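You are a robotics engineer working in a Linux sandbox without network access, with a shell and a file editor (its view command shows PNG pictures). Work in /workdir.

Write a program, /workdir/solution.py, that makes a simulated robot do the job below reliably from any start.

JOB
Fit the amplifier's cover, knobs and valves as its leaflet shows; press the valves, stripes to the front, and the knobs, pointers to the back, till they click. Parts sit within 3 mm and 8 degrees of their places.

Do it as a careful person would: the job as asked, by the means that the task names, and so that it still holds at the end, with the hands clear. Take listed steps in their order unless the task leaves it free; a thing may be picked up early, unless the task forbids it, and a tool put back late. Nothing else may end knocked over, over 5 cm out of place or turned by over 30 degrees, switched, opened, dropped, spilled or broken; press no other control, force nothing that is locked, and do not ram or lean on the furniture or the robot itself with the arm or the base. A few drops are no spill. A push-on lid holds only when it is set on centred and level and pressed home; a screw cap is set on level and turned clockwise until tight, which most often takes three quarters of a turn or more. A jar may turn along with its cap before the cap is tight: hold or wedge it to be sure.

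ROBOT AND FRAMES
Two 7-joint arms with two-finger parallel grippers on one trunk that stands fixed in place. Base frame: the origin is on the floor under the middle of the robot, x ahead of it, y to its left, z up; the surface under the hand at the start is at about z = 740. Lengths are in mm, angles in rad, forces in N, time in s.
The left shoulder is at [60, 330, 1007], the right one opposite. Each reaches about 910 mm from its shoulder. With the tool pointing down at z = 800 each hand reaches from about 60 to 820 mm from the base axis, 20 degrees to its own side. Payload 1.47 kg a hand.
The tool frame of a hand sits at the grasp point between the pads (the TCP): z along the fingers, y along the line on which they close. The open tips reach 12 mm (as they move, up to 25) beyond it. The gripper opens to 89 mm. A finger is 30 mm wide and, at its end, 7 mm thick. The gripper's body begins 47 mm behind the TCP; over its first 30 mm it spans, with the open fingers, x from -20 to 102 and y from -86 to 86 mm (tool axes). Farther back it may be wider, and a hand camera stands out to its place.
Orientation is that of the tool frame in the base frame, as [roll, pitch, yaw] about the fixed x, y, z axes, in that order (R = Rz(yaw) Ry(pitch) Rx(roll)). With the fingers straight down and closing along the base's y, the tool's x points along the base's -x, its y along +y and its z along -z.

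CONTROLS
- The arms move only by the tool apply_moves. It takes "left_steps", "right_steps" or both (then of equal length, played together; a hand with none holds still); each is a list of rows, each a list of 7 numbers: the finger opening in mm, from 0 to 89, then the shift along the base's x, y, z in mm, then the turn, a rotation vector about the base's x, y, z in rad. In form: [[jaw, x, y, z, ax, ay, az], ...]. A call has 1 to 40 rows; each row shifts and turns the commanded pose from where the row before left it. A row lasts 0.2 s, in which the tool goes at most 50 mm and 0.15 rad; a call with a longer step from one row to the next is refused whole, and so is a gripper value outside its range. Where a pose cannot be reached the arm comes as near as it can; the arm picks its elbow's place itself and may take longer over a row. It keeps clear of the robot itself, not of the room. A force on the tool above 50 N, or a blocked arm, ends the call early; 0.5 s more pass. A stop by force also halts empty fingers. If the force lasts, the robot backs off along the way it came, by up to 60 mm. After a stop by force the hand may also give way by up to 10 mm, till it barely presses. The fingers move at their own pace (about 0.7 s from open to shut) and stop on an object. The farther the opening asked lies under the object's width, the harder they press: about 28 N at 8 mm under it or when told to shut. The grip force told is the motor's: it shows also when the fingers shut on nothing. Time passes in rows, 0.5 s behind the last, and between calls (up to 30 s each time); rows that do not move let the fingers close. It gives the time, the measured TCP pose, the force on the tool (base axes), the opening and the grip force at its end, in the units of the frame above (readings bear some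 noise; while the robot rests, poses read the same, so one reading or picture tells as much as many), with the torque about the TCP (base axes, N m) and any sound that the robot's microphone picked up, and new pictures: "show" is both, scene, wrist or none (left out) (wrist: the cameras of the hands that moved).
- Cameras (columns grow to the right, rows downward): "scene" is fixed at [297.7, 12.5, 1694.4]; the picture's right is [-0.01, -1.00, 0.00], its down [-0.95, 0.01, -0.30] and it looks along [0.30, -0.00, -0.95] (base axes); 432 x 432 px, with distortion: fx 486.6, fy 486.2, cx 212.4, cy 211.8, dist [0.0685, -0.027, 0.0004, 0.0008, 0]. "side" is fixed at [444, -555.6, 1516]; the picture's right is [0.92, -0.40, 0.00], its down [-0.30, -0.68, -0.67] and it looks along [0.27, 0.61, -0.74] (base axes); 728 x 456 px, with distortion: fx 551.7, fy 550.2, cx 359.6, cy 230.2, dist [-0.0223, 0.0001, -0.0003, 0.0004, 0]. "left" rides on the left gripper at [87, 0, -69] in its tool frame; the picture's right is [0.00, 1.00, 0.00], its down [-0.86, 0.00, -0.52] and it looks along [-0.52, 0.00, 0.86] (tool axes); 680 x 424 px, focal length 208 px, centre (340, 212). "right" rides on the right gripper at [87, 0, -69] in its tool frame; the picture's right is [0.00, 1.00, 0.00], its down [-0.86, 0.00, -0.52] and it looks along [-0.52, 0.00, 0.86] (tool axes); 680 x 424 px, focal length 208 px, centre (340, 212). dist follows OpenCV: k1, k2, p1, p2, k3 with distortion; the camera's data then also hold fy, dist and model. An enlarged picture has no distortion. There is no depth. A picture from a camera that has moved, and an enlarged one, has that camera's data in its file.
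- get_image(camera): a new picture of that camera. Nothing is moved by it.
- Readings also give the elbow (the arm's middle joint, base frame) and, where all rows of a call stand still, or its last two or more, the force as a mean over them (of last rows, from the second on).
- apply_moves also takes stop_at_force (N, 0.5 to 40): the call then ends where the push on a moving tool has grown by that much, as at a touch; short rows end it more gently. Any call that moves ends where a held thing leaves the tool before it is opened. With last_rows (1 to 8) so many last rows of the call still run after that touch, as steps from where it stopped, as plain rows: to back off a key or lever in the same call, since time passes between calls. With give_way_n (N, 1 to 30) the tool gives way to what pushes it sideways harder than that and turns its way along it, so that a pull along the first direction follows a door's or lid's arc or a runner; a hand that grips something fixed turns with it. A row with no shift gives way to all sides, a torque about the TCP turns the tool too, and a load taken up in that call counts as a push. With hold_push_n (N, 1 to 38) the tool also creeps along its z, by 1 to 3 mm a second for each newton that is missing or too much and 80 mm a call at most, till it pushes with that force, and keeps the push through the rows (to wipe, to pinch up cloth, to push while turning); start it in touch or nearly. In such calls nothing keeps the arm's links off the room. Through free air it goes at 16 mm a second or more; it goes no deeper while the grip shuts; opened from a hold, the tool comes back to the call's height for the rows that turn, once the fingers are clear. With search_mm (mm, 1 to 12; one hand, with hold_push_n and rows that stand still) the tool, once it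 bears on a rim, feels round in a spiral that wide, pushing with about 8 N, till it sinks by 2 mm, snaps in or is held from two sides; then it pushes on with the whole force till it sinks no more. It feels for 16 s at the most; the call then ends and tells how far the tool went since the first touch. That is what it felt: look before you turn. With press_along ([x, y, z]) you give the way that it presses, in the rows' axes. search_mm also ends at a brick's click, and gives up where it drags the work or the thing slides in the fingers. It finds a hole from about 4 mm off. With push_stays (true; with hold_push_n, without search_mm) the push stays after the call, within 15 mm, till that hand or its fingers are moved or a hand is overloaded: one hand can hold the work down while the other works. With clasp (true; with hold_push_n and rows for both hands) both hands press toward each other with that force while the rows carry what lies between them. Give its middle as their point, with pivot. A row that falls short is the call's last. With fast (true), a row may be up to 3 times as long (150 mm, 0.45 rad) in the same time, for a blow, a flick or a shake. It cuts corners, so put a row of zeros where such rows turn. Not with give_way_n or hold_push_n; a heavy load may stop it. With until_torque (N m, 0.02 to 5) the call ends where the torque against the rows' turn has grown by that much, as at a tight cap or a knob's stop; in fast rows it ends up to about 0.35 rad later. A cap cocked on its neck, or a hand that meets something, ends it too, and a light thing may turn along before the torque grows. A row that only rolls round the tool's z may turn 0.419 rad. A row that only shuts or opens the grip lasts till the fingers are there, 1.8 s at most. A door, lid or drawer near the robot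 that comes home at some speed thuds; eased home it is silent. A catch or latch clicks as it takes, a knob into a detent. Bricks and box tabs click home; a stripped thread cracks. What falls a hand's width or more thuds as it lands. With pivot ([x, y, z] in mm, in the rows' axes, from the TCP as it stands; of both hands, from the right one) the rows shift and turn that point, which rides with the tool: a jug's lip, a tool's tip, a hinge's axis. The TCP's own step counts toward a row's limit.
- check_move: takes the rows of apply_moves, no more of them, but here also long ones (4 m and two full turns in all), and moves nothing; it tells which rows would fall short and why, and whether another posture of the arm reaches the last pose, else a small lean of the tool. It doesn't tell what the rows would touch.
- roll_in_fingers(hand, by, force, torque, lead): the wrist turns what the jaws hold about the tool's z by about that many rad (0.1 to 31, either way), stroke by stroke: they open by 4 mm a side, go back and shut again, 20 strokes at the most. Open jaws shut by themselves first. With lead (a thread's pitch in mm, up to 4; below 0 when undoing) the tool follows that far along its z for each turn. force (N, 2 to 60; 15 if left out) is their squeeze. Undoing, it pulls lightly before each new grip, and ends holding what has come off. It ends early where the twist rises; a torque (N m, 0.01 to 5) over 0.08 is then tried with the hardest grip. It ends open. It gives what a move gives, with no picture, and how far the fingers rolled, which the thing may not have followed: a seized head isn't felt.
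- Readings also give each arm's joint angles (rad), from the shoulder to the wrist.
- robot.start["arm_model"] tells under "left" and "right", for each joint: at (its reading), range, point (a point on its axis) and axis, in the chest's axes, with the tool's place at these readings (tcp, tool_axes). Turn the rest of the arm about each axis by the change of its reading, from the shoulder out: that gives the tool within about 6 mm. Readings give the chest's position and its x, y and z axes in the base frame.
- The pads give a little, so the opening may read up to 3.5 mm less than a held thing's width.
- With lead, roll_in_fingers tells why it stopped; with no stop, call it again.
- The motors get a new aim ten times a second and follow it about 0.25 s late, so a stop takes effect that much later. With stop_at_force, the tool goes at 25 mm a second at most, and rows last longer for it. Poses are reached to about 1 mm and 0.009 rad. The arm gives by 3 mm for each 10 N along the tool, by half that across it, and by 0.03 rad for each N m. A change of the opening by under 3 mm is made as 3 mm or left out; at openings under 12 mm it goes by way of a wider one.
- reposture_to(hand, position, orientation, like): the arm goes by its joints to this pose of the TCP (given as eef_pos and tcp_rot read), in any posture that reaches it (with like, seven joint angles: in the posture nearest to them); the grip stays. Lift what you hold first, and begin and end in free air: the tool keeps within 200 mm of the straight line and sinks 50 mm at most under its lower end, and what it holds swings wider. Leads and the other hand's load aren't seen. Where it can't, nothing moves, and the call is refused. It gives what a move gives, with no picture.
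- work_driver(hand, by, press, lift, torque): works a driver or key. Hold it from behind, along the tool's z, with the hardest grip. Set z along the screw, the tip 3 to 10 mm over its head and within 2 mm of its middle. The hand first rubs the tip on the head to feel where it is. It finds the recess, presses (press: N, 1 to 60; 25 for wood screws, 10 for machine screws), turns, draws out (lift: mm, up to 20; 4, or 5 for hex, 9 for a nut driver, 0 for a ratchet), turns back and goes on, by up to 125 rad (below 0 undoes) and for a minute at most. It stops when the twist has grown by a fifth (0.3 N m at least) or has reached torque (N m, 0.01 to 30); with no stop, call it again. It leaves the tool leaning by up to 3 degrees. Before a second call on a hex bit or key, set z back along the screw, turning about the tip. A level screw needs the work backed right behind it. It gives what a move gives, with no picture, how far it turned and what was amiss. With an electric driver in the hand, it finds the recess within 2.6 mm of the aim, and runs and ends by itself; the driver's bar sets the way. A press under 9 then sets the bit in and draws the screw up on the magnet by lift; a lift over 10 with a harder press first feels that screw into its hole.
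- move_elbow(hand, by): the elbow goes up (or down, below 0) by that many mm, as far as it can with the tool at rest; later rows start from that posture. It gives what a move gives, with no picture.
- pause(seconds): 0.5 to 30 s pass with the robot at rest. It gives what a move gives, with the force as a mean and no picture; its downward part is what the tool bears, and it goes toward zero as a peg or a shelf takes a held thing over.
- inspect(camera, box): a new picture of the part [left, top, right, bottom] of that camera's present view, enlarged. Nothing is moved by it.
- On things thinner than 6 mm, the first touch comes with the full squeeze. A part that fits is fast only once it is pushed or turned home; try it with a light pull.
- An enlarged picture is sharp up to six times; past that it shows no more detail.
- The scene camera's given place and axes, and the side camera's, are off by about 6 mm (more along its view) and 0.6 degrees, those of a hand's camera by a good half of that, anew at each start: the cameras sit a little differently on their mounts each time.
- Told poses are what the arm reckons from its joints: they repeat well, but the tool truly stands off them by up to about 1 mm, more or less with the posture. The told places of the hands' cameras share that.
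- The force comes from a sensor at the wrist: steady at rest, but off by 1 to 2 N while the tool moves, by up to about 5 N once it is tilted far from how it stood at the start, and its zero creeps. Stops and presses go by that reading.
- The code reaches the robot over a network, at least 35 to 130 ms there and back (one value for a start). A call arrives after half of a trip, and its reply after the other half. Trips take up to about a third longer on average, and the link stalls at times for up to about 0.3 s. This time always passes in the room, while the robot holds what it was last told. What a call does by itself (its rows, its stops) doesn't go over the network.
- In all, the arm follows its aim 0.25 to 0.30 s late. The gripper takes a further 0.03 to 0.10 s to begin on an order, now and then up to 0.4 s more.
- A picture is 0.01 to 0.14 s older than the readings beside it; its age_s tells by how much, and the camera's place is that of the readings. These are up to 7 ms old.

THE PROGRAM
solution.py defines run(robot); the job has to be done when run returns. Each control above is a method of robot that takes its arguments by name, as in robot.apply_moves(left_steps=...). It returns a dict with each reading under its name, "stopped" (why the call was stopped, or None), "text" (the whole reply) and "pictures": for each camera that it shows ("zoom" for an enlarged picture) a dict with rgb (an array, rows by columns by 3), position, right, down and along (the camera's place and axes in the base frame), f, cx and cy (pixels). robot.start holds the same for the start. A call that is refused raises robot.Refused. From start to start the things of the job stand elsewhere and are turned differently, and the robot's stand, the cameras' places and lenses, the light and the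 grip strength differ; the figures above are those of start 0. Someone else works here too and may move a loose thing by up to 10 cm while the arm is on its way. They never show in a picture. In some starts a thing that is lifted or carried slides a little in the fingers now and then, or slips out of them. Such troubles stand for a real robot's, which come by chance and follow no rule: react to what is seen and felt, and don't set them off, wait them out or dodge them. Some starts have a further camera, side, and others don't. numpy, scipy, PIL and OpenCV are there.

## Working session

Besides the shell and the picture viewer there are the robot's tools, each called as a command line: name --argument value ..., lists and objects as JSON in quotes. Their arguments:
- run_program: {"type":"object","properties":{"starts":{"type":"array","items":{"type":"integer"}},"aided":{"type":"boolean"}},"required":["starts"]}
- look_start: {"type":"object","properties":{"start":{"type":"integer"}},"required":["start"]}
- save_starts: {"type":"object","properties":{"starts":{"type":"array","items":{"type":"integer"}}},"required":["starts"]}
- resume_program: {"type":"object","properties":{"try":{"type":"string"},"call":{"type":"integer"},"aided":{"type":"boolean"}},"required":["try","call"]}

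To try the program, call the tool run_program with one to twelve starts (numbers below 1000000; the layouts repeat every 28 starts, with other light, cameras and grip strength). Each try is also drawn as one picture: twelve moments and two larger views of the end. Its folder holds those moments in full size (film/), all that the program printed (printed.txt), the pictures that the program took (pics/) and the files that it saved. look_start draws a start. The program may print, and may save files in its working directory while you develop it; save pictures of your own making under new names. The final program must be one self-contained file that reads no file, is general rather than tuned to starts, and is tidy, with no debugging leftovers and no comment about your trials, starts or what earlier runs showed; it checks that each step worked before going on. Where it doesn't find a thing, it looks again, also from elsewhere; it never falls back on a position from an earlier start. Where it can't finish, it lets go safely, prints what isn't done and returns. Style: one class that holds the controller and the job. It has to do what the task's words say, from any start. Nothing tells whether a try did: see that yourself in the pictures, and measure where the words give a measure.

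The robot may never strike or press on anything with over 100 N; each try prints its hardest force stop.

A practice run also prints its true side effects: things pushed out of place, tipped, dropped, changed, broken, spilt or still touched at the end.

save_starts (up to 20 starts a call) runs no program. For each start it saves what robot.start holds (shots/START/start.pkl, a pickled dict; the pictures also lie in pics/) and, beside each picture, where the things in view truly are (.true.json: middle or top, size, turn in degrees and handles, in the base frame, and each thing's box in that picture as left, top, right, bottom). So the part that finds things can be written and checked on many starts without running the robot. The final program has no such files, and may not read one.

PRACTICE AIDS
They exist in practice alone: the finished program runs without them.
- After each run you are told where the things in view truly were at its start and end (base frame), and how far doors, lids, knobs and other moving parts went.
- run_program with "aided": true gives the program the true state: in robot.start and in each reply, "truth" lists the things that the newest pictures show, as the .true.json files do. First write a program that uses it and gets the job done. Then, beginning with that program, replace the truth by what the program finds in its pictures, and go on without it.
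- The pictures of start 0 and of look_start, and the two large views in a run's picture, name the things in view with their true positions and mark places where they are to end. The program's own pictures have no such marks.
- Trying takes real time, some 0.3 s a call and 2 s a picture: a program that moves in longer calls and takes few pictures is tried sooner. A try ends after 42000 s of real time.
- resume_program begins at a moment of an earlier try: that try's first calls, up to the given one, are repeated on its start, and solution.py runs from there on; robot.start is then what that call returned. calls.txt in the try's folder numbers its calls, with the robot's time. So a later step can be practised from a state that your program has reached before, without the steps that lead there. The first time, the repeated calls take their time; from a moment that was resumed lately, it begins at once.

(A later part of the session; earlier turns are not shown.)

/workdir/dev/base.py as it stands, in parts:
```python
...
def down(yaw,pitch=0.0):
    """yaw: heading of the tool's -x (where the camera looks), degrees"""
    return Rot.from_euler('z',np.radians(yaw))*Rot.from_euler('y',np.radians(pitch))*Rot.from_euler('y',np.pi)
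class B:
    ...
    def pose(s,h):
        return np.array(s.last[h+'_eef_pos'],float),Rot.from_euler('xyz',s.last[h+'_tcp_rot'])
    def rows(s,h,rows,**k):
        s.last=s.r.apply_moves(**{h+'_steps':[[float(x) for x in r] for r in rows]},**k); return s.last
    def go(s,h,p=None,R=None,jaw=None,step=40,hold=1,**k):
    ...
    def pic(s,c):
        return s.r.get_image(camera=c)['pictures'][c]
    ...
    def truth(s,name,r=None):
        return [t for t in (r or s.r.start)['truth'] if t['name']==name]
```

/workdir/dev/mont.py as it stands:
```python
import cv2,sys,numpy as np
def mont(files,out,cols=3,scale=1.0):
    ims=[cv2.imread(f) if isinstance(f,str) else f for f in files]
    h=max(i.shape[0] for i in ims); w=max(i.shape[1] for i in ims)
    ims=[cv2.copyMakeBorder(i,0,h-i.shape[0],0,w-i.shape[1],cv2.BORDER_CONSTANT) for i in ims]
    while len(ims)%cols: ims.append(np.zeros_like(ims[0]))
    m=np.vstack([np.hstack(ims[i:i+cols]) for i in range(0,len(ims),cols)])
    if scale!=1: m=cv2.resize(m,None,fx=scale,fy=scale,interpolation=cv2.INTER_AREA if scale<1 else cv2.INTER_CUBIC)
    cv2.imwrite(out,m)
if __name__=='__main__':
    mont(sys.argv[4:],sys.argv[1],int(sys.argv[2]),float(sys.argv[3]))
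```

View /workdir/view/a.png

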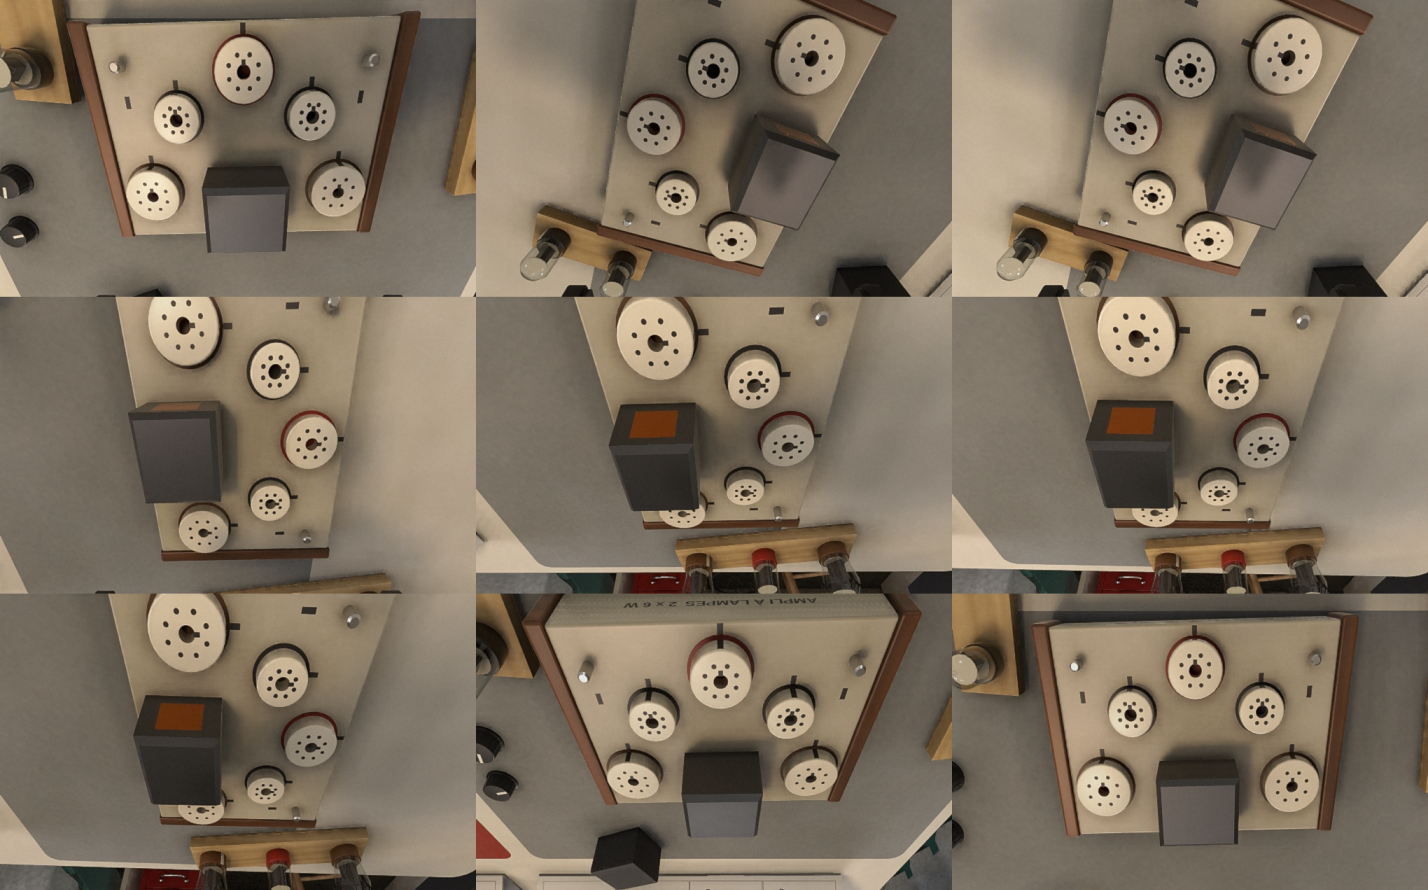

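View /workdir/view/b.png

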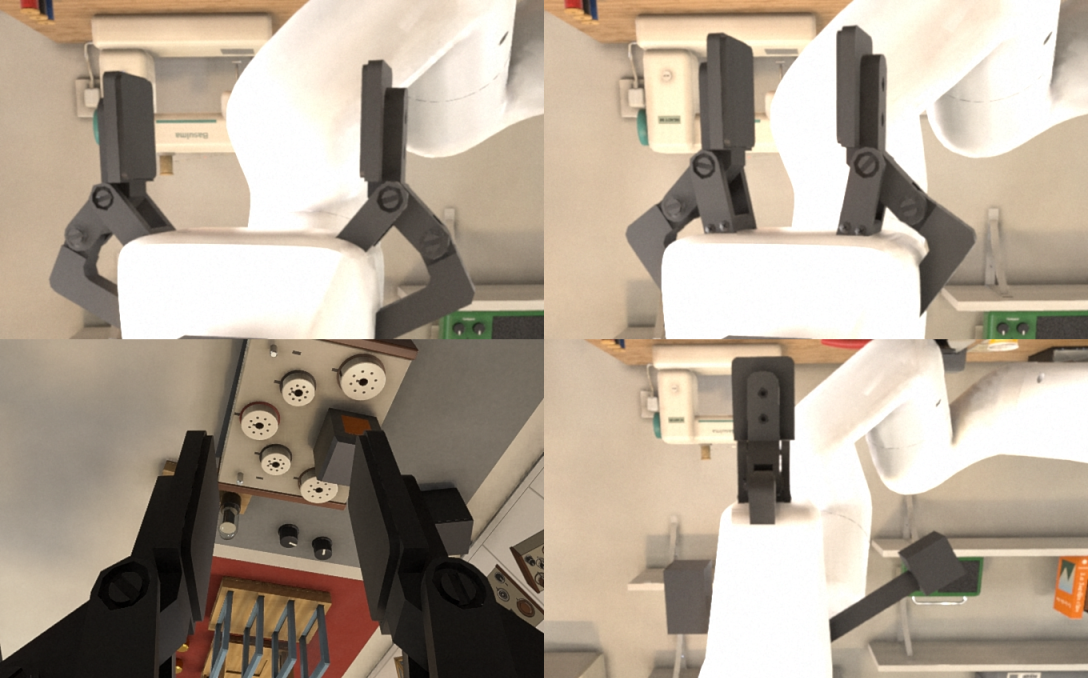

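```bash
cd /workdir && cat > dev/cam.py <<'E'
import cv2,json,numpy as np
np.set_printoptions(precision=2,suppress=True,linewidth=200)
def load(f):
    f=f.replace('.png','')
    d=json.load(open(f+'.json')); d={k:(np.array(v) if isinstance(v,list) else v) for k,v in d.items()}
    d['rgb']=cv2.imread(f+'.png')[:,:,::-1].copy(); return d
def proj(p,P):
    v=np.asarray(P,float)-p['position']; z=v@p['along']
    return np.stack([p['cx']+p['f']*(v@p['right'])/z,p['cy']+p['f']*(v@p['down'])/z],-1)
def ray(p,uv):
    uv=np.asarray(uv,float)
    return p['along']+(uv[...,:1]-p['cx'])/p['f']*p['right']+(uv[...,1:]-p['cy'])/p['f']*p['down']
def hit(p,uv,z):
    r=ray(p,uv); return p['position']+r*((z-p['position'][2])/r[...,2:])
def plane(p,o,ex,ey,nx,ny):
    i,j=np.meshgrid(np.arange(nx),np.arange(ny))
    uv=proj(p,np.array(o)+i[...,None]*np.array(ex)+j[...,None]*np.array(ey)).astype(np.float32)
    return cv2.remap(p['rgb'],uv[...,0],uv[...,1],cv2.INTER_CUBIC)
def save(f,im): cv2.imwrite(f,np.ascontiguousarray(im[:,:,::-1]) if im.ndim==3 else im)
E
cat > dev/geo1.py <<'E'
import sys; sys.path.insert(0,'dev')
from cam import *
from scipy.optimize import least_squares
from scipy.spatial.transform import Rotation as Rot
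import pickle
pics=[load(f'runs/005_start2/pics/{n:03d}_zoom') for n in (4,8,15,18,28,31)]
def blobs(p):
    g=cv2.cvtColor(p['rgb'],cv2.COLOR_RGB2GRAY).astype(np.float32)
    cl=cv2.morphologyEx(g,cv2.MORPH_CLOSE,cv2.getStructuringElement(cv2.MORPH_ELLIPSE,(35,35)))
    m=(g<0.62*cl).astype(np.uint8)
    n,l,st,c=cv2.connectedComponentsWithStats(m)
    return c[1:],st[1:,4]
c,a=blobs(pics[0]); P=hit(pics[0],c,793)
yaw=np.radians(-89); R=Rot.from_euler('z',yaw)
L=R.inv().apply(P-[521,52,0])
print(L[(a>120)&(a<500)][:,:2])
def model(g):
    lx,ly,sx,sy,ry,rl,rs,rr,zl,zs,zr=g
    out=[]
    for x,y,r,z in((-lx,ly,rl,zl),(lx,ly,rl,zl),(-sx,sy,rs,zs),(sx,sy,rs,zs),(0,ry,rr,zr)):
        t=np.radians(22.5+45*np.arange(8))
        out.append(np.c_[x+r*np.cos(t),y+r*np.sin(t),np.full(8,z)])
    return np.vstack(out)
def cam(p,e):
    q=dict(p); M=np.array([p['right'],p['down'],p['along']]).T
    q['position']=p['position']+M@e[:3]; M=M@Rot.from_rotvec(e[3:6]).as_matrix()
    q['right'],q['down'],q['along']=M.T; return q
g0=np.array([64,32,42,-20,-42,11,7,9,793,793,793.])
x0=np.r_[g0,521,52,yaw,np.zeros(6)]
def world(x): return Rot.from_euler('z',x[13]).apply(model(x[:11]))+[x[11],x[12],0]
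B=[]
for p in pics:
    c,a=blobs(p); B.append(c[(a>6)&(a<110)])
x=x0
for it in range(3):
    obs=[]
    for k,p in enumerate(pics):
        uv=proj(cam(p,x[14:]),world(x))
        for s in range(5):
            u=uv[8*s:8*s+8]; best=None
            for b in B[k]:
                sh=b-u[0]
                if np.hypot(*sh)>(40 if it==0 else 6): continue
                d=np.linalg.norm(u[:,None]+sh-B[k][None],axis=2); sc=np.minimum(d.min(1),6).sum()
                if best is None or sc<best[0]: best=(sc,d)
            if best and best[0]<28:
                for i in range(8):
                    if best[1][i].min()<(5 if it==0 else 1.5): obs.append((k,8*s+i,B[k][best[1][i].argmin()]))
    def res(x):
        W=world(x); uv=[proj(cam(p,x[14:]),W) for p in pics]
        return np.r_[np.concatenate([uv[k][i]-o for k,i,o in obs]),x[14:17]/3*0.5]
    r=least_squares(res,x,loss='soft_l1'); x=r.x
    print(len(obs),np.sqrt(np.mean(r.fun**2)),x[:11],x[11:13],np.degrees(x[13]),x[14:17],np.degrees(x[17:]))
# per view free cameras
def res2(y):
    xx=x.copy(); xx[:11]=y[:11]; W=world(xx)
    uv=[proj(cam(cam(p,x[14:]),y[11+6*k:17+6*k]),W) for k,p in enumerate(pics)]
    e=y[11:].reshape(-1,6)
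    return np.r_[np.concatenate([uv[k][i]-o for k,i,o in obs]),e[:,:3].ravel()*0.3,e[:,3:].ravel()*100]
r=least_squares(res2,np.r_[x[:11],np.zeros(36)],loss='soft_l1'); print(np.sqrt(np.mean(r.fun**2)),r.x[:11]); e=r.x[11:].reshape(-1,6); print(np.c_[e[:,:3],np.degrees(e[:,3:])])
out=[]
R=Rot.from_euler('z',x[13]).inv()
for k,p in enumerate(pics):
    q=cam(cam(p,x[14:]),e[k]); q['position']=R.apply(q['position']-[x[11],x[12],740])
    for a in('right','down','along'): q[a]=R.apply(q[a])
    out.append(q)
pickle.dump(out,open('dev/ampviews.pkl','wb'))
E
python3 dev/geo1.py; python3 - <<'E'
import pickle
for s in range(0,40,3):
    st=pickle.load(open(f'/workdir/shots/{s}/start.pkl','rb'))
    print(s,st['left_joint angles'],st['left_elbow'],st['right_joint angles'],st['right_elbow'])
E
```

```text
[[  63.45  -48.95]
 [  -3.14  -44.06]
 [ -70.64  -30.07]
 [ -44.19  -19.88]
 [  37.46  -19.22]
 [-153.41   15.19]
 [  23.98   47.99]
 [ -66.97   29.03]
 [  59.66   30.07]
 [ -32.72   50.85]
 [  73.31  118.08]]
216 0.21419714568192572 [ 61.99 -17.55  39.97 -65.56 -89.54   9.92   7.13   8.68 794.26 794.31 794.29] [568.87  53.15] -88.74462764091604 [-3.43  0.63  3.67] [ 0.11 -0.03  0.13]
232 0.21633270022675316 [ 61.92  95.6   39.96  47.67  23.7    9.91   7.12   8.67 794.44 794.34 794.33] [455.68  50.76] -88.81468034695938 [-3.42  0.63  3.7 ] [ 0.11 -0.05  0.2 ]
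232 0.21633270022675316 [ 61.92  95.6   39.96  47.67  23.7    9.91   7.12   8.67 794.44 794.34 794.33] [455.68  50.76] -88.81468034695938 [-3.42  0.63  3.7 ] [ 0.11 -0.05  0.2 ]
0.08414684187124818 [ 61.88  95.51  39.93  47.61  23.66   9.9    7.12   8.66 794.58 794.56 794.58]
[[ 0.09 -0.05 -0.14 -0.01 -0.    0.03]
 [ 0.09 -0.1   0.04 -0.03 -0.03 -0.03]
 [ 0.12  0.1  -0.07 -0.01  0.01  0.  ]
 [ 0.11 -0.12 -0.12 -0.07 -0.04  0.  ]
 [-0.03 -0.01  0.19 -0.01 -0.03 -0.03]
 [ 0.04  0.12  0.05  0.03  0.   -0.01]]
0 [0.686, -0.288, -0.258, 2.114, -0.075, 1.306, -2.683] [41.9, 362.0, 1302.0] [1.384, -0.578, -0.848, 2.227, -0.435, 1.346, -2.414] [74.0, -466.0, 1270.9]
3 [0.634, -0.456, -0.291, 2.231, -0.129, 1.349, -2.742] [1.9, 392.0, 1292.0] [1.018, -0.483, -0.37, 2.119, -0.169, 1.48, -2.44] [26.9, -418.9, 1289.0]
6 [0.396, 0.019, 0.105, 1.913, -0.002, 1.21, -2.641] [111.0, 303.2, 1299.1] [1.342, -0.66, -0.782, 2.185, -0.45, 1.47, -2.417] [62.1, -484.1, 1260.8]
9 [0.675, -0.307, -0.265, 2.185, -0.084, 1.255, -2.693] [37.1, 366.0, 1302.0] [1.412, -0.513, -0.874, 2.215, -0.403, 1.297, -2.423] [82.0, -450.1, 1278.9]
12 [-1.421, -0.447, 0.813, 1.901, 0.319, 1.56, 2.478] [84.1, 231.1, 1287.0] [0.515, 0.127, 0.166, 1.761, -0.021, 1.257, -2.454] [132.9, -279.2, 1291.0]
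15 [0.677, -0.276, -0.257, 2.215, -0.075, 1.194, -2.686] [44.1, 359.9, 1302.9] [0.831, -0.339, -0.192, 2.091, -0.065, 1.384, -2.48] [35.0, -373.2, 1301.1]
18 [1.058, -0.36, -0.372, 2.028, -0.129, 1.452, -2.419] [48.0, 389.0, 1298.0] [1.442, -0.483, -0.829, 2.012, -0.351, 1.475, -2.435] [85.0, -439.2, 1282.8]
21 [1.059, -0.356, -0.375, 2.063, -0.131, 1.412, -2.416] [48.9, 389.1, 1299.0] [1.751, -0.546, -1.168, 2.065, -0.513, 1.342, -2.372] [132.0, -454.1, 1267.9]
24 [1.072, -0.464, -0.403, 2.091, -0.18, 1.485, -2.419] [36.1, 416.8, 1291.0] [1.375, -0.597, -0.834, 2.22, -0.44, 1.37, -2.414] [72.1, -471.1, 1269.1]
27 [1.21, -0.525, -0.808, 2.122, -0.375, 1.41, -2.604] [55.0, 452.1, 1279.0] [0.836, -0.337, -0.194, 2.035, -0.065, 1.436, -2.48] [34.8, -371.8, 1301.1]
30 [1.271, -0.663, -0.716, 2.131, -0.414, 1.55, -2.459] [49.0, 483.1, 1262.1] [0.789, -0.265, -0.126, 1.986, -0.033, 1.417, -2.47] [46.0, -352.9, 1303.1]
33 [1.094, -0.602, -0.426, 2.114, -0.237, 1.585, -2.41] [21.0, 452.9, 1274.9] [0.531, -0.08, 0.0, 1.965, 0.0, 1.258, -2.604] [84.9, -315.1, 1303.1]
36 [0.609, -0.511, -0.291, 2.239, -0.143, 1.398, -2.765] [-13.0, 399.0, 1287.0] [1.45, -0.347, -0.873, 2.053, -0.265, 1.325, -2.468] [91.9, -402.2, 1294.0]
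39 [-0.712, -0.529, 0.445, 2.229, 0.222, 1.401, 2.784] [-6.1, 242.9, 1283.9] [0.625, -0.192, 0.056, 2.0, 0.012, 1.333, -2.463] [55.0, -330.0, 1304.9]
```

```bash
cd /workdir && cat > dev/geo2.py <<'E'
import sys; sys.path.insert(0,'dev')
from cam import *
import pickle
from scipy.optimize import least_squares
V=pickle.load(open('dev/ampviews.pkl','rb'))
for v in V: v['position']=(v['position']-[0,65.6,54.57])*1.002+[0,0,54]
def circ(x,y,z,r,n=60):
    t=np.linspace(0,2*np.pi,n); return np.c_[x+r*np.cos(t),y+r*np.sin(t),np.full(n,z)]
def seg(a,b,n=25): return np.linspace(a,b,n+4)[2:-2]
def fit(fn,x0,views=V,rng=(6,3,2)):
    x=np.array(x0,float)
    for R in rng:
        obs=[]
        for v in views:
            g=cv2.GaussianBlur(v['rgb'].astype(np.float32),(0,0),0.7)
            o=[]
            for c in fn(x):
                uv=proj(v,c); t=np.gradient(uv,axis=0); n=np.c_[-t[:,1],t[:,0]]; n/=np.linalg.norm(n,axis=1)[:,None]+1e-9
                s=np.arange(-R,R+.01,.25); q=(uv[:,None]+s[None,:,None]*n[:,None]).astype(np.float32)
                pr=cv2.remap(g,q[...,0],q[...,1],cv2.INTER_CUBIC); d=np.linalg.norm(np.gradient(pr,axis=1),axis=2)
                k=d.argmax(1); w=(d.max(1)>1.2)&(k>0)&(k<len(s)-1)
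                o.append((uv+s[k][:,None]*n,n,w))
            obs.append(o)
        def res(x):
            C=fn(x)
            return np.concatenate([(((proj(v,c)-q)*n).sum(1))[w] for v,o in zip(views,obs) for c,(q,n,w) in zip(C,o)])
        r=least_squares(res,x,loss='cauchy',f_scale=0.5); x=r.x
    print(x,len(r.fun),np.mean(np.abs(r.fun)<0.7).round(2)); return x
if __name__=='__main__':
    for n,(x,y,r) in dict(L=(62,30,19),S=(40,-18,14.5),R=(0,-42,17)).items():
        print(n,'hole',end=' '); fit(lambda p:[circ(s*x,y,54,p[0]) for s in(1,-1)],[3.8])
        print(n,'top',end=' '); fit(lambda p:[circ(s*x,y,p[1],p[0]) for s in(1,-1)],[r,53])
        print(n,'ring',end=' '); fit(lambda p:[circ(s*x,y,p[1],p[0]) for s in(1,-1)],[r+2,43],rng=(3,2))
    def rect(x0,x1,y0,y1,z,n=12): return [seg([x0,y0,z],[x1,y0,z],n),seg([x1,y0,z],[x1,y1,z],n),seg([x1,y1,z],[x0,y1,z],n),seg([x0,y1,z],[x0,y0,z],n)]
    print('mark'); fit(lambda p:rect(p[0],p[1],p[2],p[3],p[4])+rect(-p[0],-p[1],p[2],p[3],p[4]),[66.8,69.2,-32,-25,42])
    print('key mark'); fit(lambda p:rect(40-p[0],40+p[0],p[1],p[2],p[3])+rect(-40-p[0],-40+p[0],p[1],p[2],p[3]),[1.2,-39,-34,42])
    print('trafo top'); fit(lambda p:rect(-p[0],p[0],p[1],p[2],p[3]),[22,16,52,86])
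    print('trafo foot'); fit(lambda p:rect(-p[0],p[0],p[1],p[2],42),[24,13,55])
    print('shaft'); fit(lambda p:[circ(s*p[0],p[1],p[2],p[3],20) for s in(1,-1)],[68,-46,53,3])
    print('cheek'); fit(lambda p:rect(p[0],p[1],-p[2],p[2],p[3])+rect(-p[0],-p[1],-p[2],p[2],p[3]),[85,95,68,44])
    print('front'); fit(lambda p:[seg([-80,-p[0],42],[80,-p[0],42]),seg([-80,p[1],42],[80,p[1],42])],[65,65])
    ims=[]
    for v in (V[0],V[2],V[3],V[4]):
        im=plane(v,[-100,75,42],[.3,0,0],[0,-.3,0],667,500); ims.append(im)
    save('view/a.png',np.vstack([np.hstack(ims[:2]),np.hstack(ims[2:])]))
E
python3 dev/geo2.py
```

```text
L hole [3.66] 709 0.92
L top [17.79 53.59] 671 0.81
L ring [19.97 43.14] 474 0.78
S hole [3.66] 708 0.94
S top [13.38 53.39] 709 0.82
S ring [15.42 43.04] 555 0.82
R hole [3.66] 708 0.93
R top [15.91 53.33] 690 0.88
R ring [17.94 43.02] 512 0.84
mark
[ 68.57  68.58 -30.42 -23.57  43.21] 576 1.0
key mark
[  1.4  -38.43 -33.31  43.06] 546 0.95
trafo top
[22.05 16.97 55.08 84.85] 257 0.95
trafo foot
[24.97 14.13 57.16] 117 0.65
shaft
[ 69.91 -46.03  55.13   2.  ] 195 0.87
cheek
[84.88 95.1  67.84 42.  ] 422 0.77
front
[65.58 65.95] 224 0.61
```

```bash
cd /workdir
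cat dev/base.py > solution.py; cat >> solution.py <<'E'
def extra(r):
    skip=('left_','right_','chest','t:')
    return [l for l in r['text'].split('\n') if not l.startswith(skip)]
def run(robot):
    b=B(robot)
    A=np.array([521.2,52.1,740.]); ay=-88.8; RA=Rot.from_euler('z',ay,degrees=True)
    b.last=robot.reposture_to(hand='left',position=[400,330,1000],orientation=[np.pi,0,np.pi],like=[0.543,-0.531,-0.422,2.246,-0.213,1.391,-2.7]); print(b.last['left_joint angles'])
    def rep(h,tag):
        r=b.last; print('  ',tag,r['t'],r[h+'_eef_pos'],r[h+'_contact_force'],r[h+'_ft_torque'],r[h+'_grip_width'],r[h+'_gripper_force'],r['stopped'],extra(r))
    def job(h,name,k,off,site,zseat,foot,tipz,w,top):
        t=b.truth(name)[k]; c=np.array(t['centre'])
        h0=t['yaw']+90+off; h1=ay+90+off
        tip=24.5 if w<45 else 22.5
        b.go(h,[c[0],c[1],920],down(h0),jaw=min(89,w+16))
        b.go(h,[c[0],c[1],740+foot+tipz+tip],down(h0),step=25,hold=2)
        b.go(h,jaw=0,hold=1); rep(h,'grip')
        b.go(h,[c[0],c[1],960],down(h0),step=20); rep(h,'lift')
        b.pic(h); robot.inspect(camera=h,box=[220,110,460,330])
        T=A+RA.apply([*site,zseat])
        b.go(h,[T[0],T[1],960],down(h1))
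        z=T[2]+tipz+tip
        b.go(h,[T[0],T[1],z+(50 if w>45 else 16)],down(h1),step=25,hold=2)
        b.go(h,[T[0],T[1],z+(50 if w>45 else 16)],down(h1),hold=2)
        robot.inspect(camera=h,box=[220,110,460,330])
        print('  seat z',z)
        b.rows(h,[[0,0,0,-2,0,0,0]]*(30 if w>45 else 12),stop_at_force=4); rep(h,'touch')
        if w<45:
            b.rows(h,[[0,0,0,0,0,0,0]]*5,hold_push_n=30,search_mm=3); rep(h,'search')
            print(list(b.last))
        b.go(h,jaw=w+10,hold=1); rep(h,'open')
        b.go(h,[T[0],T[1],960],down(h1),step=30)
        r=robot.get_image(camera=h)
        print('TRUTH',T,[(x['centre'],x['yaw'],x['tilt'],x['foot_top_z']) for x in r['truth'] if x['name']==name])
    job('right','transformer cover',0,-90,(0,36),43,0,25,50,47)
    job('right','control knob',0,-20,(-70,-46),45,0,5,24,17)
    job('right','control knob',1,-180,(70,-46),45,0,5,24,17)
    b.go('right',[380,-300,1000],down(-90))
    job('left','large valve',0,0,(62,30),54,16,35,38,78)
    job('left','large valve',1,45,(-62,30),54,16,35,38,78)
    b.go('left',[400,330,1000],down(40))
    job('right','small valve',0,-45,(-40,-18),54,16,22,22,53)
    job('right','small valve',1,0,(40,-18),54,16,22,22,53)
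    b.go('right',[380,-300,1000],down(-90))
    job('left','rectifier valve',0,90,(0,-42),54,16,25,28,62)
    b.go('left',[400,330,1000],down(40))
E
```

```text
(no output)
```

run_program --starts '[2]' --aided true

```text
start 2: the program ran to its end; ended at 191 s after 124 calls; force stops 0; side effects: none; picture: runs/006_start2/film.png
truly, at the start (base frame, mm): valve amplifier middle [521.0, 52.0, 783.0], turned -89.0 degrees; transformer cover middle [713.0, -53.0, 763.0], turned -67.0 degrees; large valve middle [542.0, 243.0, 790.0], turned -41.0 degrees; large valve middle [393.0, 221.0, 790.0], turned -136.0 degrees; rectifier valve middle [467.0, 232.0, 782.0], turned -111.0 degrees; small valve middle [478.0, -85.0, 777.0], turned -44.0 degrees; small valve middle [418.0, -80.0, 777.0], turned -129.0 degrees; control knob middle [560.0, -138.0, 749.0], turned -106.0 degrees; control knob middle [607.0, -150.0, 749.0], turned 11.0 degrees; long valve holder middle [467.0, 232.0, 748.0], turned -81.0 degrees; short valve holder middle [448.0, -83.0, 748.0], turned -94.0 degrees; gauze panel middle [512.0, -300.0, 787.0], turned -90.0 degrees; gauze panel middle [554.0, -300.0, 787.0], turned -90.0 degrees; gauze panel middle [596.0, -300.0, 787.0], turned -90.0 degrees; panel holder middle [575.0, -300.0, 748.0], turned -90.0 degrees; gauze panel middle [638.0, -300.0, 787.0], turned -90.0 degrees
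truly, at the end (base frame, mm): valve amplifier middle [521.0, 52.0, 783.0], turned -89.0 degrees; transformer cover middle [557.0, 52.0, 807.0], turned -89.0 degrees; large valve middle [557.0, -10.0, 833.0], turned -89.0 degrees; large valve middle [549.0, 115.0, 829.0], turned -89.0 degrees; rectifier valve middle [479.0, 51.0, 821.0], turned -89.0 degrees; small valve middle [502.0, 91.0, 817.0], turned -89.0 degrees; small valve middle [504.0, 11.0, 817.0], turned -89.0 degrees; control knob middle [473.0, 121.0, 793.0], turned -88.0 degrees; control knob middle [476.0, -19.0, 793.0], turned -89.0 degrees; gauze panel middle [512.0, -300.0, 787.0], turned -90.0 degrees; gauze panel middle [554.0, -300.0, 787.0], turned -90.0 degrees; long valve holder middle [467.0, 232.0, 748.0], turned -81.0 degrees; thumb nut middle [469.0, -420.0, 748.0], turned -90.0 degrees; gauze panel middle [596.0, -300.0, 787.0], turned -90.0 degrees; panel holder middle [575.0, -300.0, 748.0], turned -90.0 degrees; thumb nut middle [469.0, -490.0, 748.0], turned -90.0 degrees
0.01, 0.01, 0.01] 25.9 27.3 None ["left joints allow a turn about the tool's z of: [1.396, -4.712]"]
go left [479.21  51.22 960.  ] err [-0.01 -0.22 -0.2 ] [-0.    0.02 -0.29] F [0.0, -0.5, -0.6] w 25.9 27.4 None
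go left [479.21  51.22 859.5 ] err [ 0.19  0.68 -0.2 ] [-0.28 -0.21  0.11] F [0.2, -0.4, -0.4] w 25.9 27.8 None
go left [479.21  51.22 859.5 ] err [-0.51 -0.32 -0.2 ] [-0.    0.21  0.11] F [0.5, -0.5, -0.2] w 25.9 27.5 None
  seat z 843.5
   touch 182.6 [479.3, 50.9, 854.0] [0.1, -0.2, 0.4] [0.06, 0.02, 0.01] 25.9 28.1 stopped in row 6 (left hand): the force on the tool changed by as much as was asked; the commanded pose now lies on the row's line, as far along as the tool got ["left joints allow a turn about the tool's z of: [2.094, -4.712]", "stopped in row 6 (left hand): the force on the tool changed by as much as was asked; the commanded pose now lies on the row's line, as far along as the tool got"]
   search 186.2 [479.2, 50.7, 844.7] [0.0, -0.1, -0.3] [-0.01, -0.1, 0.0] 25.9 27.6 stopped in row 5 (left hand): it sank and bears again, or is held from two sides; the commanded pose is now the measured one ["left joints allow a turn about the tool's z of: [2.094, -4.712]", 'the left tool went since the first touch: [-0.2, -0.1, -8.8]', 'heard: snap', 'stopped in row 5 (left hand): it sank and bears again, or is held from two sides; the commanded pose is now the measured one']
['stopped', 'text', 't', 'left_eef_pos', 'left_tcp_rot', 'left_contact_force', 'left_mean force', 'left_ft_torque', 'left_grip_width', 'left_gripper_force', 'left_joint angles', 'left_elbow', 'right_eef_pos', 'right_tcp_rot', 'right_contact_force', 'right_mean force', 'right_ft_torque', 'right_grip_width', 'right_gripper_force', 'right_joint angles', 'right_elbow', "left joints allow a turn about the tool's z of", 'the left tool went since the first touch', 'chest position', 'chest axes', 'heard', 'stopped in row 5 (left hand)', 'truth', 'pictures']
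go left [479.2  50.7 844.7] err [0.1 0.  0. ] [0. 0. 0.] F [0.0, 0.0, 0.2] w 37.7 0.1 None
   open 187.3 [479.3, 50.7, 844.7] [0.0, 0.0, 0.2] [0.0, 0.0, 0.01] 37.7 0.1 None ["left joints allow a turn about the tool's z of: [2.094, -4.712]"]
go left [479.21  51.22 960.  ] err [0.49 0.68 0.3 ] [ 0.11  0.38 -0.01] F [0.0, -0.6, -0.1] w 37.7 0.2 None
TRUTH [479.21  51.22 794.  ] [([479.0, 51.0, 821.0], -89.0, 0, [785.0, 857.0])]
go left [ 400.  330. 1000.] err [-0.6 -0.1 -0.4] [-0.22  0.12  0.2 ] F [0.4, -0.7, 0.2] w 37.7 0.0 None
```

```bash
cd /workdir && grep -v '^go\|^\[' runs/006_start2/printed.txt | sed 's/"[a-z]* joints allow[^"]*"//; s/stopped in row \([0-9]*\) ([a-z]* hand): \([^;]*\);[^[]*\[/STOP\1 \2 [/; s/.stopped in row.*//' | cut -c1-250;  P=runs/006_start2/pics; python3 dev/mont.py view/a.png 3 0.75 $(ls $P/*zoom.png | sed -n '2p;4p;8p;10p;12p;16p')
```

```text
   grip 10.3 [714.8, -51.7, 786.4] [-0.1, 0.0, 0.2] [0.01, -0.04, 0.0] 50.0 27.7 None []
   lift 12.4 [712.1, -52.9, 902.3] [-0.2, -0.3, -0.4] [0.03, -0.04, 0.01] 50.0 27.1 None ['right hand out of reach, approached as far as the arm can: row 7 (row 7: the arm is stretched; short by 20.0 mm and 0.0 rad)', ]
  seat z 830.5
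   touch 23.9 [556.9, 52.7, 830.6] [-0.4, -0.2, 0.8] [0.03, 0.01, 0.01] 50.0 27.7 STOP28 the force on the tool changed by as much as was asked [, 
   open 25.0 [556.9, 52.6, 830.6] [-0.2, -0.3, 0.2] [0.04, -0.03, 0.0] 60.3 0.2 None []
TRUTH [557.19  52.85 783.  ] [([557.0, 52.0, 807.0], -89.0, 0, [784.0, 831.0])]
   grip 32.6 [559.6, -137.4, 769.8] [0.1, 0.2, 0.3] [-0.02, 0.0, 0.0] 24.4 27.7 None []
   lift 35.4 [559.5, -138.2, 960.6] [0.1, -0.1, 0.5] [0.02, 0.01, 0.0] 24.4 27.8 None []
  seat z 814.5
   touch 44.2 [473.9, 120.3, 824.9] [0.0, -0.1, 0.5] [-0.01, 0.03, 0.01] 24.4 27.5 STOP5 the force on the tool changed by as much as was asked [, 
   search 47.6 [472.5, 120.9, 813.6] [-0.5, 0.8, 0.6] [0.02, 0.0, 0.0] 24.4 28.0 STOP5 it sank and bears again, or is held from two sides [, 'the right tool went since the first touch: [-1.4, 0.3, -11.0]', 'heard: snap', 
   open 48.8 [472.4, 120.9, 813.5] [-0.3, 0.1, 0.1] [-0.02, -0.05, 0.0] 34.4 0.0 None []
TRUTH [473.74 121.12 785.  ] [([473.0, 121.0, 793.0], -88.0, 0, [784.0, 801.0]), ([607.0, -150.0, 749.0], 11.0, 0, [740.0, 757.0])]
   grip 56.6 [606.2, -149.5, 769.2] [0.3, 0.1, 0.5] [-0.02, 0.04, 0.01] 24.4 27.6 None []
   lift 59.4 [607.5, -150.8, 961.2] [0.1, 0.0, 0.4] [-0.01, 0.01, 0.0] 24.4 28.0 None []
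  seat z 814.5
   touch 68.1 [476.3, -18.7, 823.6] [0.1, -0.3, 0.5] [0.0, 0.01, 0.01] 24.4 28.6 STOP6 the force on the tool changed by as much as was asked [, 
   search 71.0 [476.7, -19.2, 813.3] [0.5, 0.4, 1.8] [-0.02, -0.01, 0.01] 24.8 28.8 STOP5 it sank and bears again, or is held from two sides [, 'the right tool went since the first touch: [0.2, -0.6, -10.2]', 'heard: snap', 
   open 72.2 [476.7, -19.3, 813.3] [0.0, 0.1, 0.3] [-0.03, 0.0, 0.01] 34.0 0.2 None []
TRUTH [476.68 -18.85 785.  ] [([473.0, 121.0, 793.0], -88.0, 0, [784.0, 801.0]), ([476.0, -19.0, 793.0], -89.0, 0, [784.0, 801.0])]
   grip 83.1 [541.7, 242.9, 815.8] [0.1, -0.1, 0.2] [0.03, 0.02, -0.01] 37.7 27.4 None []
   lift 85.4 [541.9, 243.2, 960.1] [0.1, 0.2, -0.5] [-0.04, 0.01, 0.01] 37.7 27.5 None []
  seat z 853.5
   touch 92.5 [552.6, -10.3, 863.4] [0.2, -0.2, 0.2] [-0.01, 0.01, 0.01] 37.7 27.6 STOP6 the force on the tool changed by as much as was asked [, 
   search 95.6 [558.0, -10.8, 857.8] [-1.6, -0.2, 1.3] [-0.02, 0.08, 0.01] 37.7 27.7 STOP5 it sank and bears again, or is held from two sides [, 'the left tool went since the first touch: [4.4, -0.4, -5.0]', 
   open 96.8 [559.0, -11.0, 857.8] [0.3, -0.3, 0.1] [0.04, 0.05, 0.0] 48.1 0.0 None []
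TRUTH [552.49  -9.26 794.  ] [([557.0, -10.0, 833.0], -89.0, 7, [786.0, 879.0]), ([393.0, 221.0, 790.0], -136.0, 0, [746.0, 834.0])]
   grip 104.0 [392.7, 221.1, 816.5] [0.3, 0.0, 0.6] [0.03, 0.04, 0.01] 36.6 28.3 None []
   lift 106.4 [392.2, 220.6, 958.9] [-0.2, -0.3, -0.5] [0.04, -0.02, 0.01] 37.4 27.8 None []
  seat z 853.5
   touch 113.1 [549.5, 113.6, 864.3] [-0.4, 0.0, 0.2] [0.06, 0.02, 0.02] 37.4 27.6 STOP5 the force on the tool changed by as much as was asked [, 
   search 117.1 [549.3, 114.1, 854.9] [0.1, -0.6, 0.0] [0.02, 0.04, 0.0] 36.6 28.0 STOP5 it sank and bears again, or is held from two sides [, 'the left tool went since the first touch: [-0.7, 0.1, -9.3]', 'heard: snap', 
   open 118.7 [549.3, 114.1, 854.9] [0.1, 0.1, 0.1] [-0.02, 0.02, 0.01] 48.1 0.2 None []
TRUTH [549.89 114.71 794.  ] [([557.0, -10.0, 833.0], -89.0, 7, [786.0, 879.0]), ([549.0, 115.0, 829.0], -89.0, 0, [785.0, 873.0])]
   grip 129.0 [477.9, -86.4, 803.0] [-0.3, -0.1, 0.2] [-0.02, -0.03, 0.0] 20.7 28.2 None []
   lift 131.4 [478.0, -83.8, 960.4] [-0.2, 0.1, 0.0] [-0.02, -0.03, 0.01] 20.7 27.9 None []
  seat z 840.5
   touch 138.4 [501.8, 92.4, 850.9] [0.1, 0.3, 0.7] [-0.08, 0.0, 0.0] 20.7 28.0 STOP6 the force on the tool changed by as much as was asked [, 
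   search 142.2 [501.7, 91.7, 841.6] [-1.3, -0.5, 1.7] [0.0, -0.06, 0.02] 20.7 28.0 STOP5 it sank and bears again, or is held from two sides [, 'the right tool went since the first touch: [-0.2, -0.7, -9.1]', 'heard: snap', 
   open 143.4 [502.4, 92.5, 841.4] [-0.1, 0.3, 0.2] [-0.06, -0.01, 0.0] 31.4 0.0 None []
TRUTH [502.37  91.71 794.  ] [([502.0, 91.0, 817.0], -89.0, 0, [785.0, 848.0]), ([418.0, -80.0, 777.0], -129.0, 0, [746.0, 809.0])]
   grip 150.2 [418.6, -80.0, 802.7] [0.2, 0.4, 0.4] [-0.05, 0.03, 0.0] 20.7 27.3 None []
   lift 152.5 [417.5, -79.4, 960.9] [-0.4, 0.3, 0.3] [-0.05, -0.05, 0.0] 20.7 27.9 None []
  seat z 840.5
   touch 159.3 [504.0, 12.0, 850.8] [-0.3, 0.0, 1.0] [-0.01, -0.03, 0.0] 20.7 27.4 STOP5 the force on the tool changed by as much as was asked [, 
   search 162.6 [503.9, 11.7, 841.4] [0.0, 0.8, -0.2] [-0.03, -0.07, -0.01] 20.7 28.5 STOP5 it sank and bears again, or is held from two sides [, 'the right tool went since the first touch: [-0.2, -0.3, -8.9]', 'heard: snap', 
   open 163.7 [504.0, 11.8, 841.5] [-0.2, 0.5, 0.1] [-0.09, -0.04, 0.0] 31.4 0.1 None []
TRUTH [504.04  11.73 794.  ] [([502.0, 91.0, 817.0], -89.0, 0, [785.0, 848.0]), ([504.0, 12.0, 817.0], -89.0, 0, [785.0, 848.0])]
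   grip 173.5 [466.7, 232.6, 806.3] [0.1, -0.2, 0.2] [0.04, 0.04, 0.01] 25.9 27.7 None []
   lift 175.8 [466.5, 231.4, 959.7] [0.1, 0.0, -0.5] [-0.01, 0.01, 0.01] 25.9 27.3 None []
  seat z 843.5
   touch 182.6 [479.3, 50.9, 854.0] [0.1, -0.2, 0.4] [0.06, 0.02, 0.01] 25.9 28.1 STOP6 the force on the tool changed by as much as was asked [, 
   search 186.2 [479.2, 50.7, 844.7] [0.0, -0.1, -0.3] [-0.01, -0.1, 0.0] 25.9 27.6 STOP5 it sank and bears again, or is held from two sides [, 'the left tool went since the first touch: [-0.2, -0.1, -8.8]', 'heard: snap', 
   open 187.3 [479.3, 50.7, 844.7] [0.0, 0.0, 0.2] [0.0, 0.0, 0.01] 37.7 0.1 None []
TRUTH [479.21  51.22 794.  ] [([479.0, 51.0, 821.0], -89.0, 0, [785.0, 857.0])]
```

View /workdir/view/a.png

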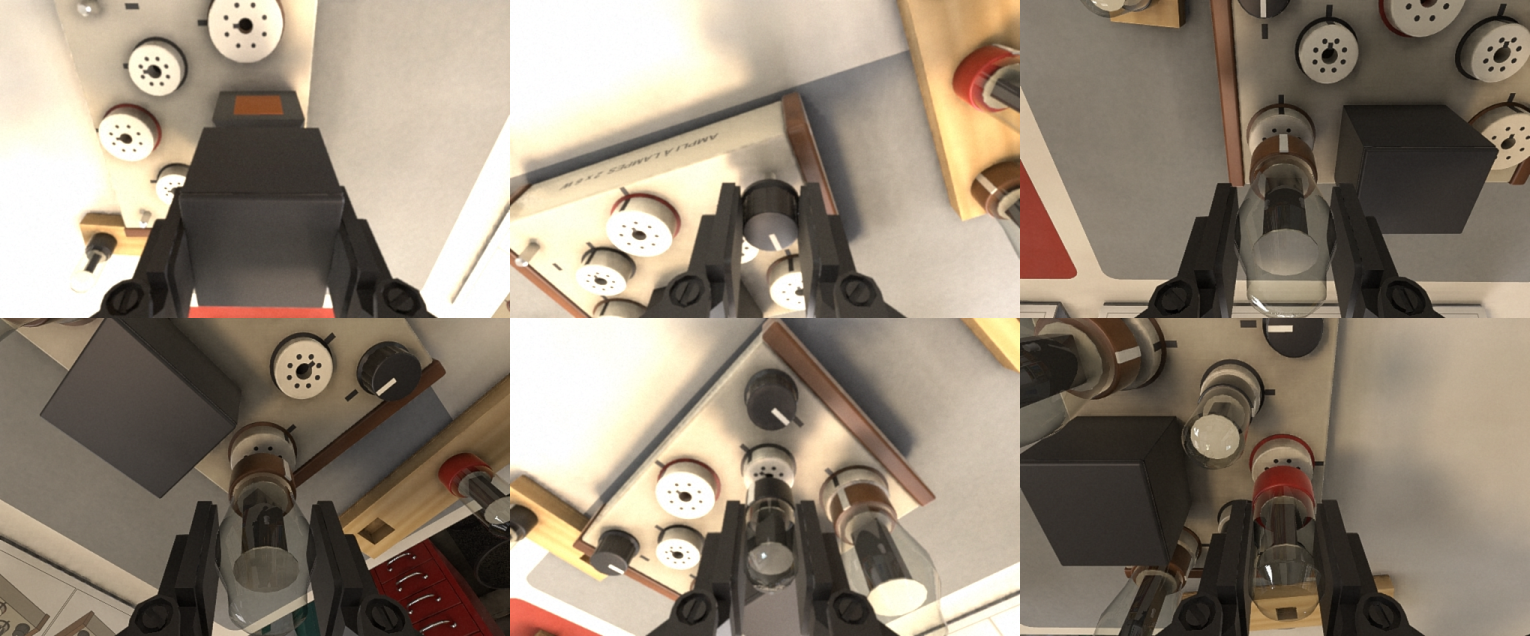

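```bash
cd /workdir
awk '$2>84 && $2<97' runs/006_start2/calls.txt
cat dev/base.py > solution.py; cat >> solution.py <<'E'
def run(robot):
    b=B(robot); h='left'; b.jaw[h]=0
    P=lambda: np.array(b.last[h+'_eef_pos'])
    def rep(tag):
        r=b.last; print('  ',tag,r['t'],P(),np.degrees((b.pose(h)[1]*down(1.2).inv()).as_rotvec()),r[h+'_contact_force'],r[h+'_ft_torque'],r[h+'_grip_width'],(r['stopped'] or '')[:18],r.get('heard'))
    rep('s')
    robot.inspect(camera=h,box=[280,150,400,230])
    for d in ([0,0,0],[0.3,0,0],[0.3,0,0],[0.3,0,0],[-0.3,0,0],[-0.3,0,0],[-0.3,0,0],[0,0.3,0],[0,0.3,0],[0,-0.3,0],[0,-0.3,0],[0,0,3],[0,0,-3],[0,0,3],[0,0,-3],[0,0,30],[0,0,-30],[0,0,30],[0,0,-30],[0,0,-1],[0,0,-1],[0,0,-1]):
        b.rows(h,[[0,*d,0,0,0]]); rep(str(d))
    c=np.zeros(2)
    for o in ([0,0],[-.5,0],[-1,0],[-1.5,0],[-2,0],[-.5,.5],[-.5,1],[-.5,1.5],[-.5,-.5],[-.5,-1]):
        b.rows(h,[[0,*(o-c),0,0,0,0]]); c=np.array(o); rep('over %s'%o)
        z=P()[2]
        b.rows(h,[[0,0,0,-0.5,0,0,0]]*24,stop_at_force=3); rep('     touch')
        b.rows(h,[[0,0,0,z-P()[2],0,0,0]])
    r=robot.get_image(camera=h)
    print([(x['centre'],x['yaw'],x['tilt'],x['foot_top_z']) for x in r['truth'] if x['name']=='large valve'])
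E
```

```text
50 85.4 s apply_moves
51 85.5 s get_image
52 85.5 s inspect
53 87.7 s apply_moves
54 89.5 s apply_moves
55 90.7 s apply_moves
56 90.7 s inspect
57 92.5 s apply_moves
58 95.6 s apply_moves
59 96.8 s apply_moves
```

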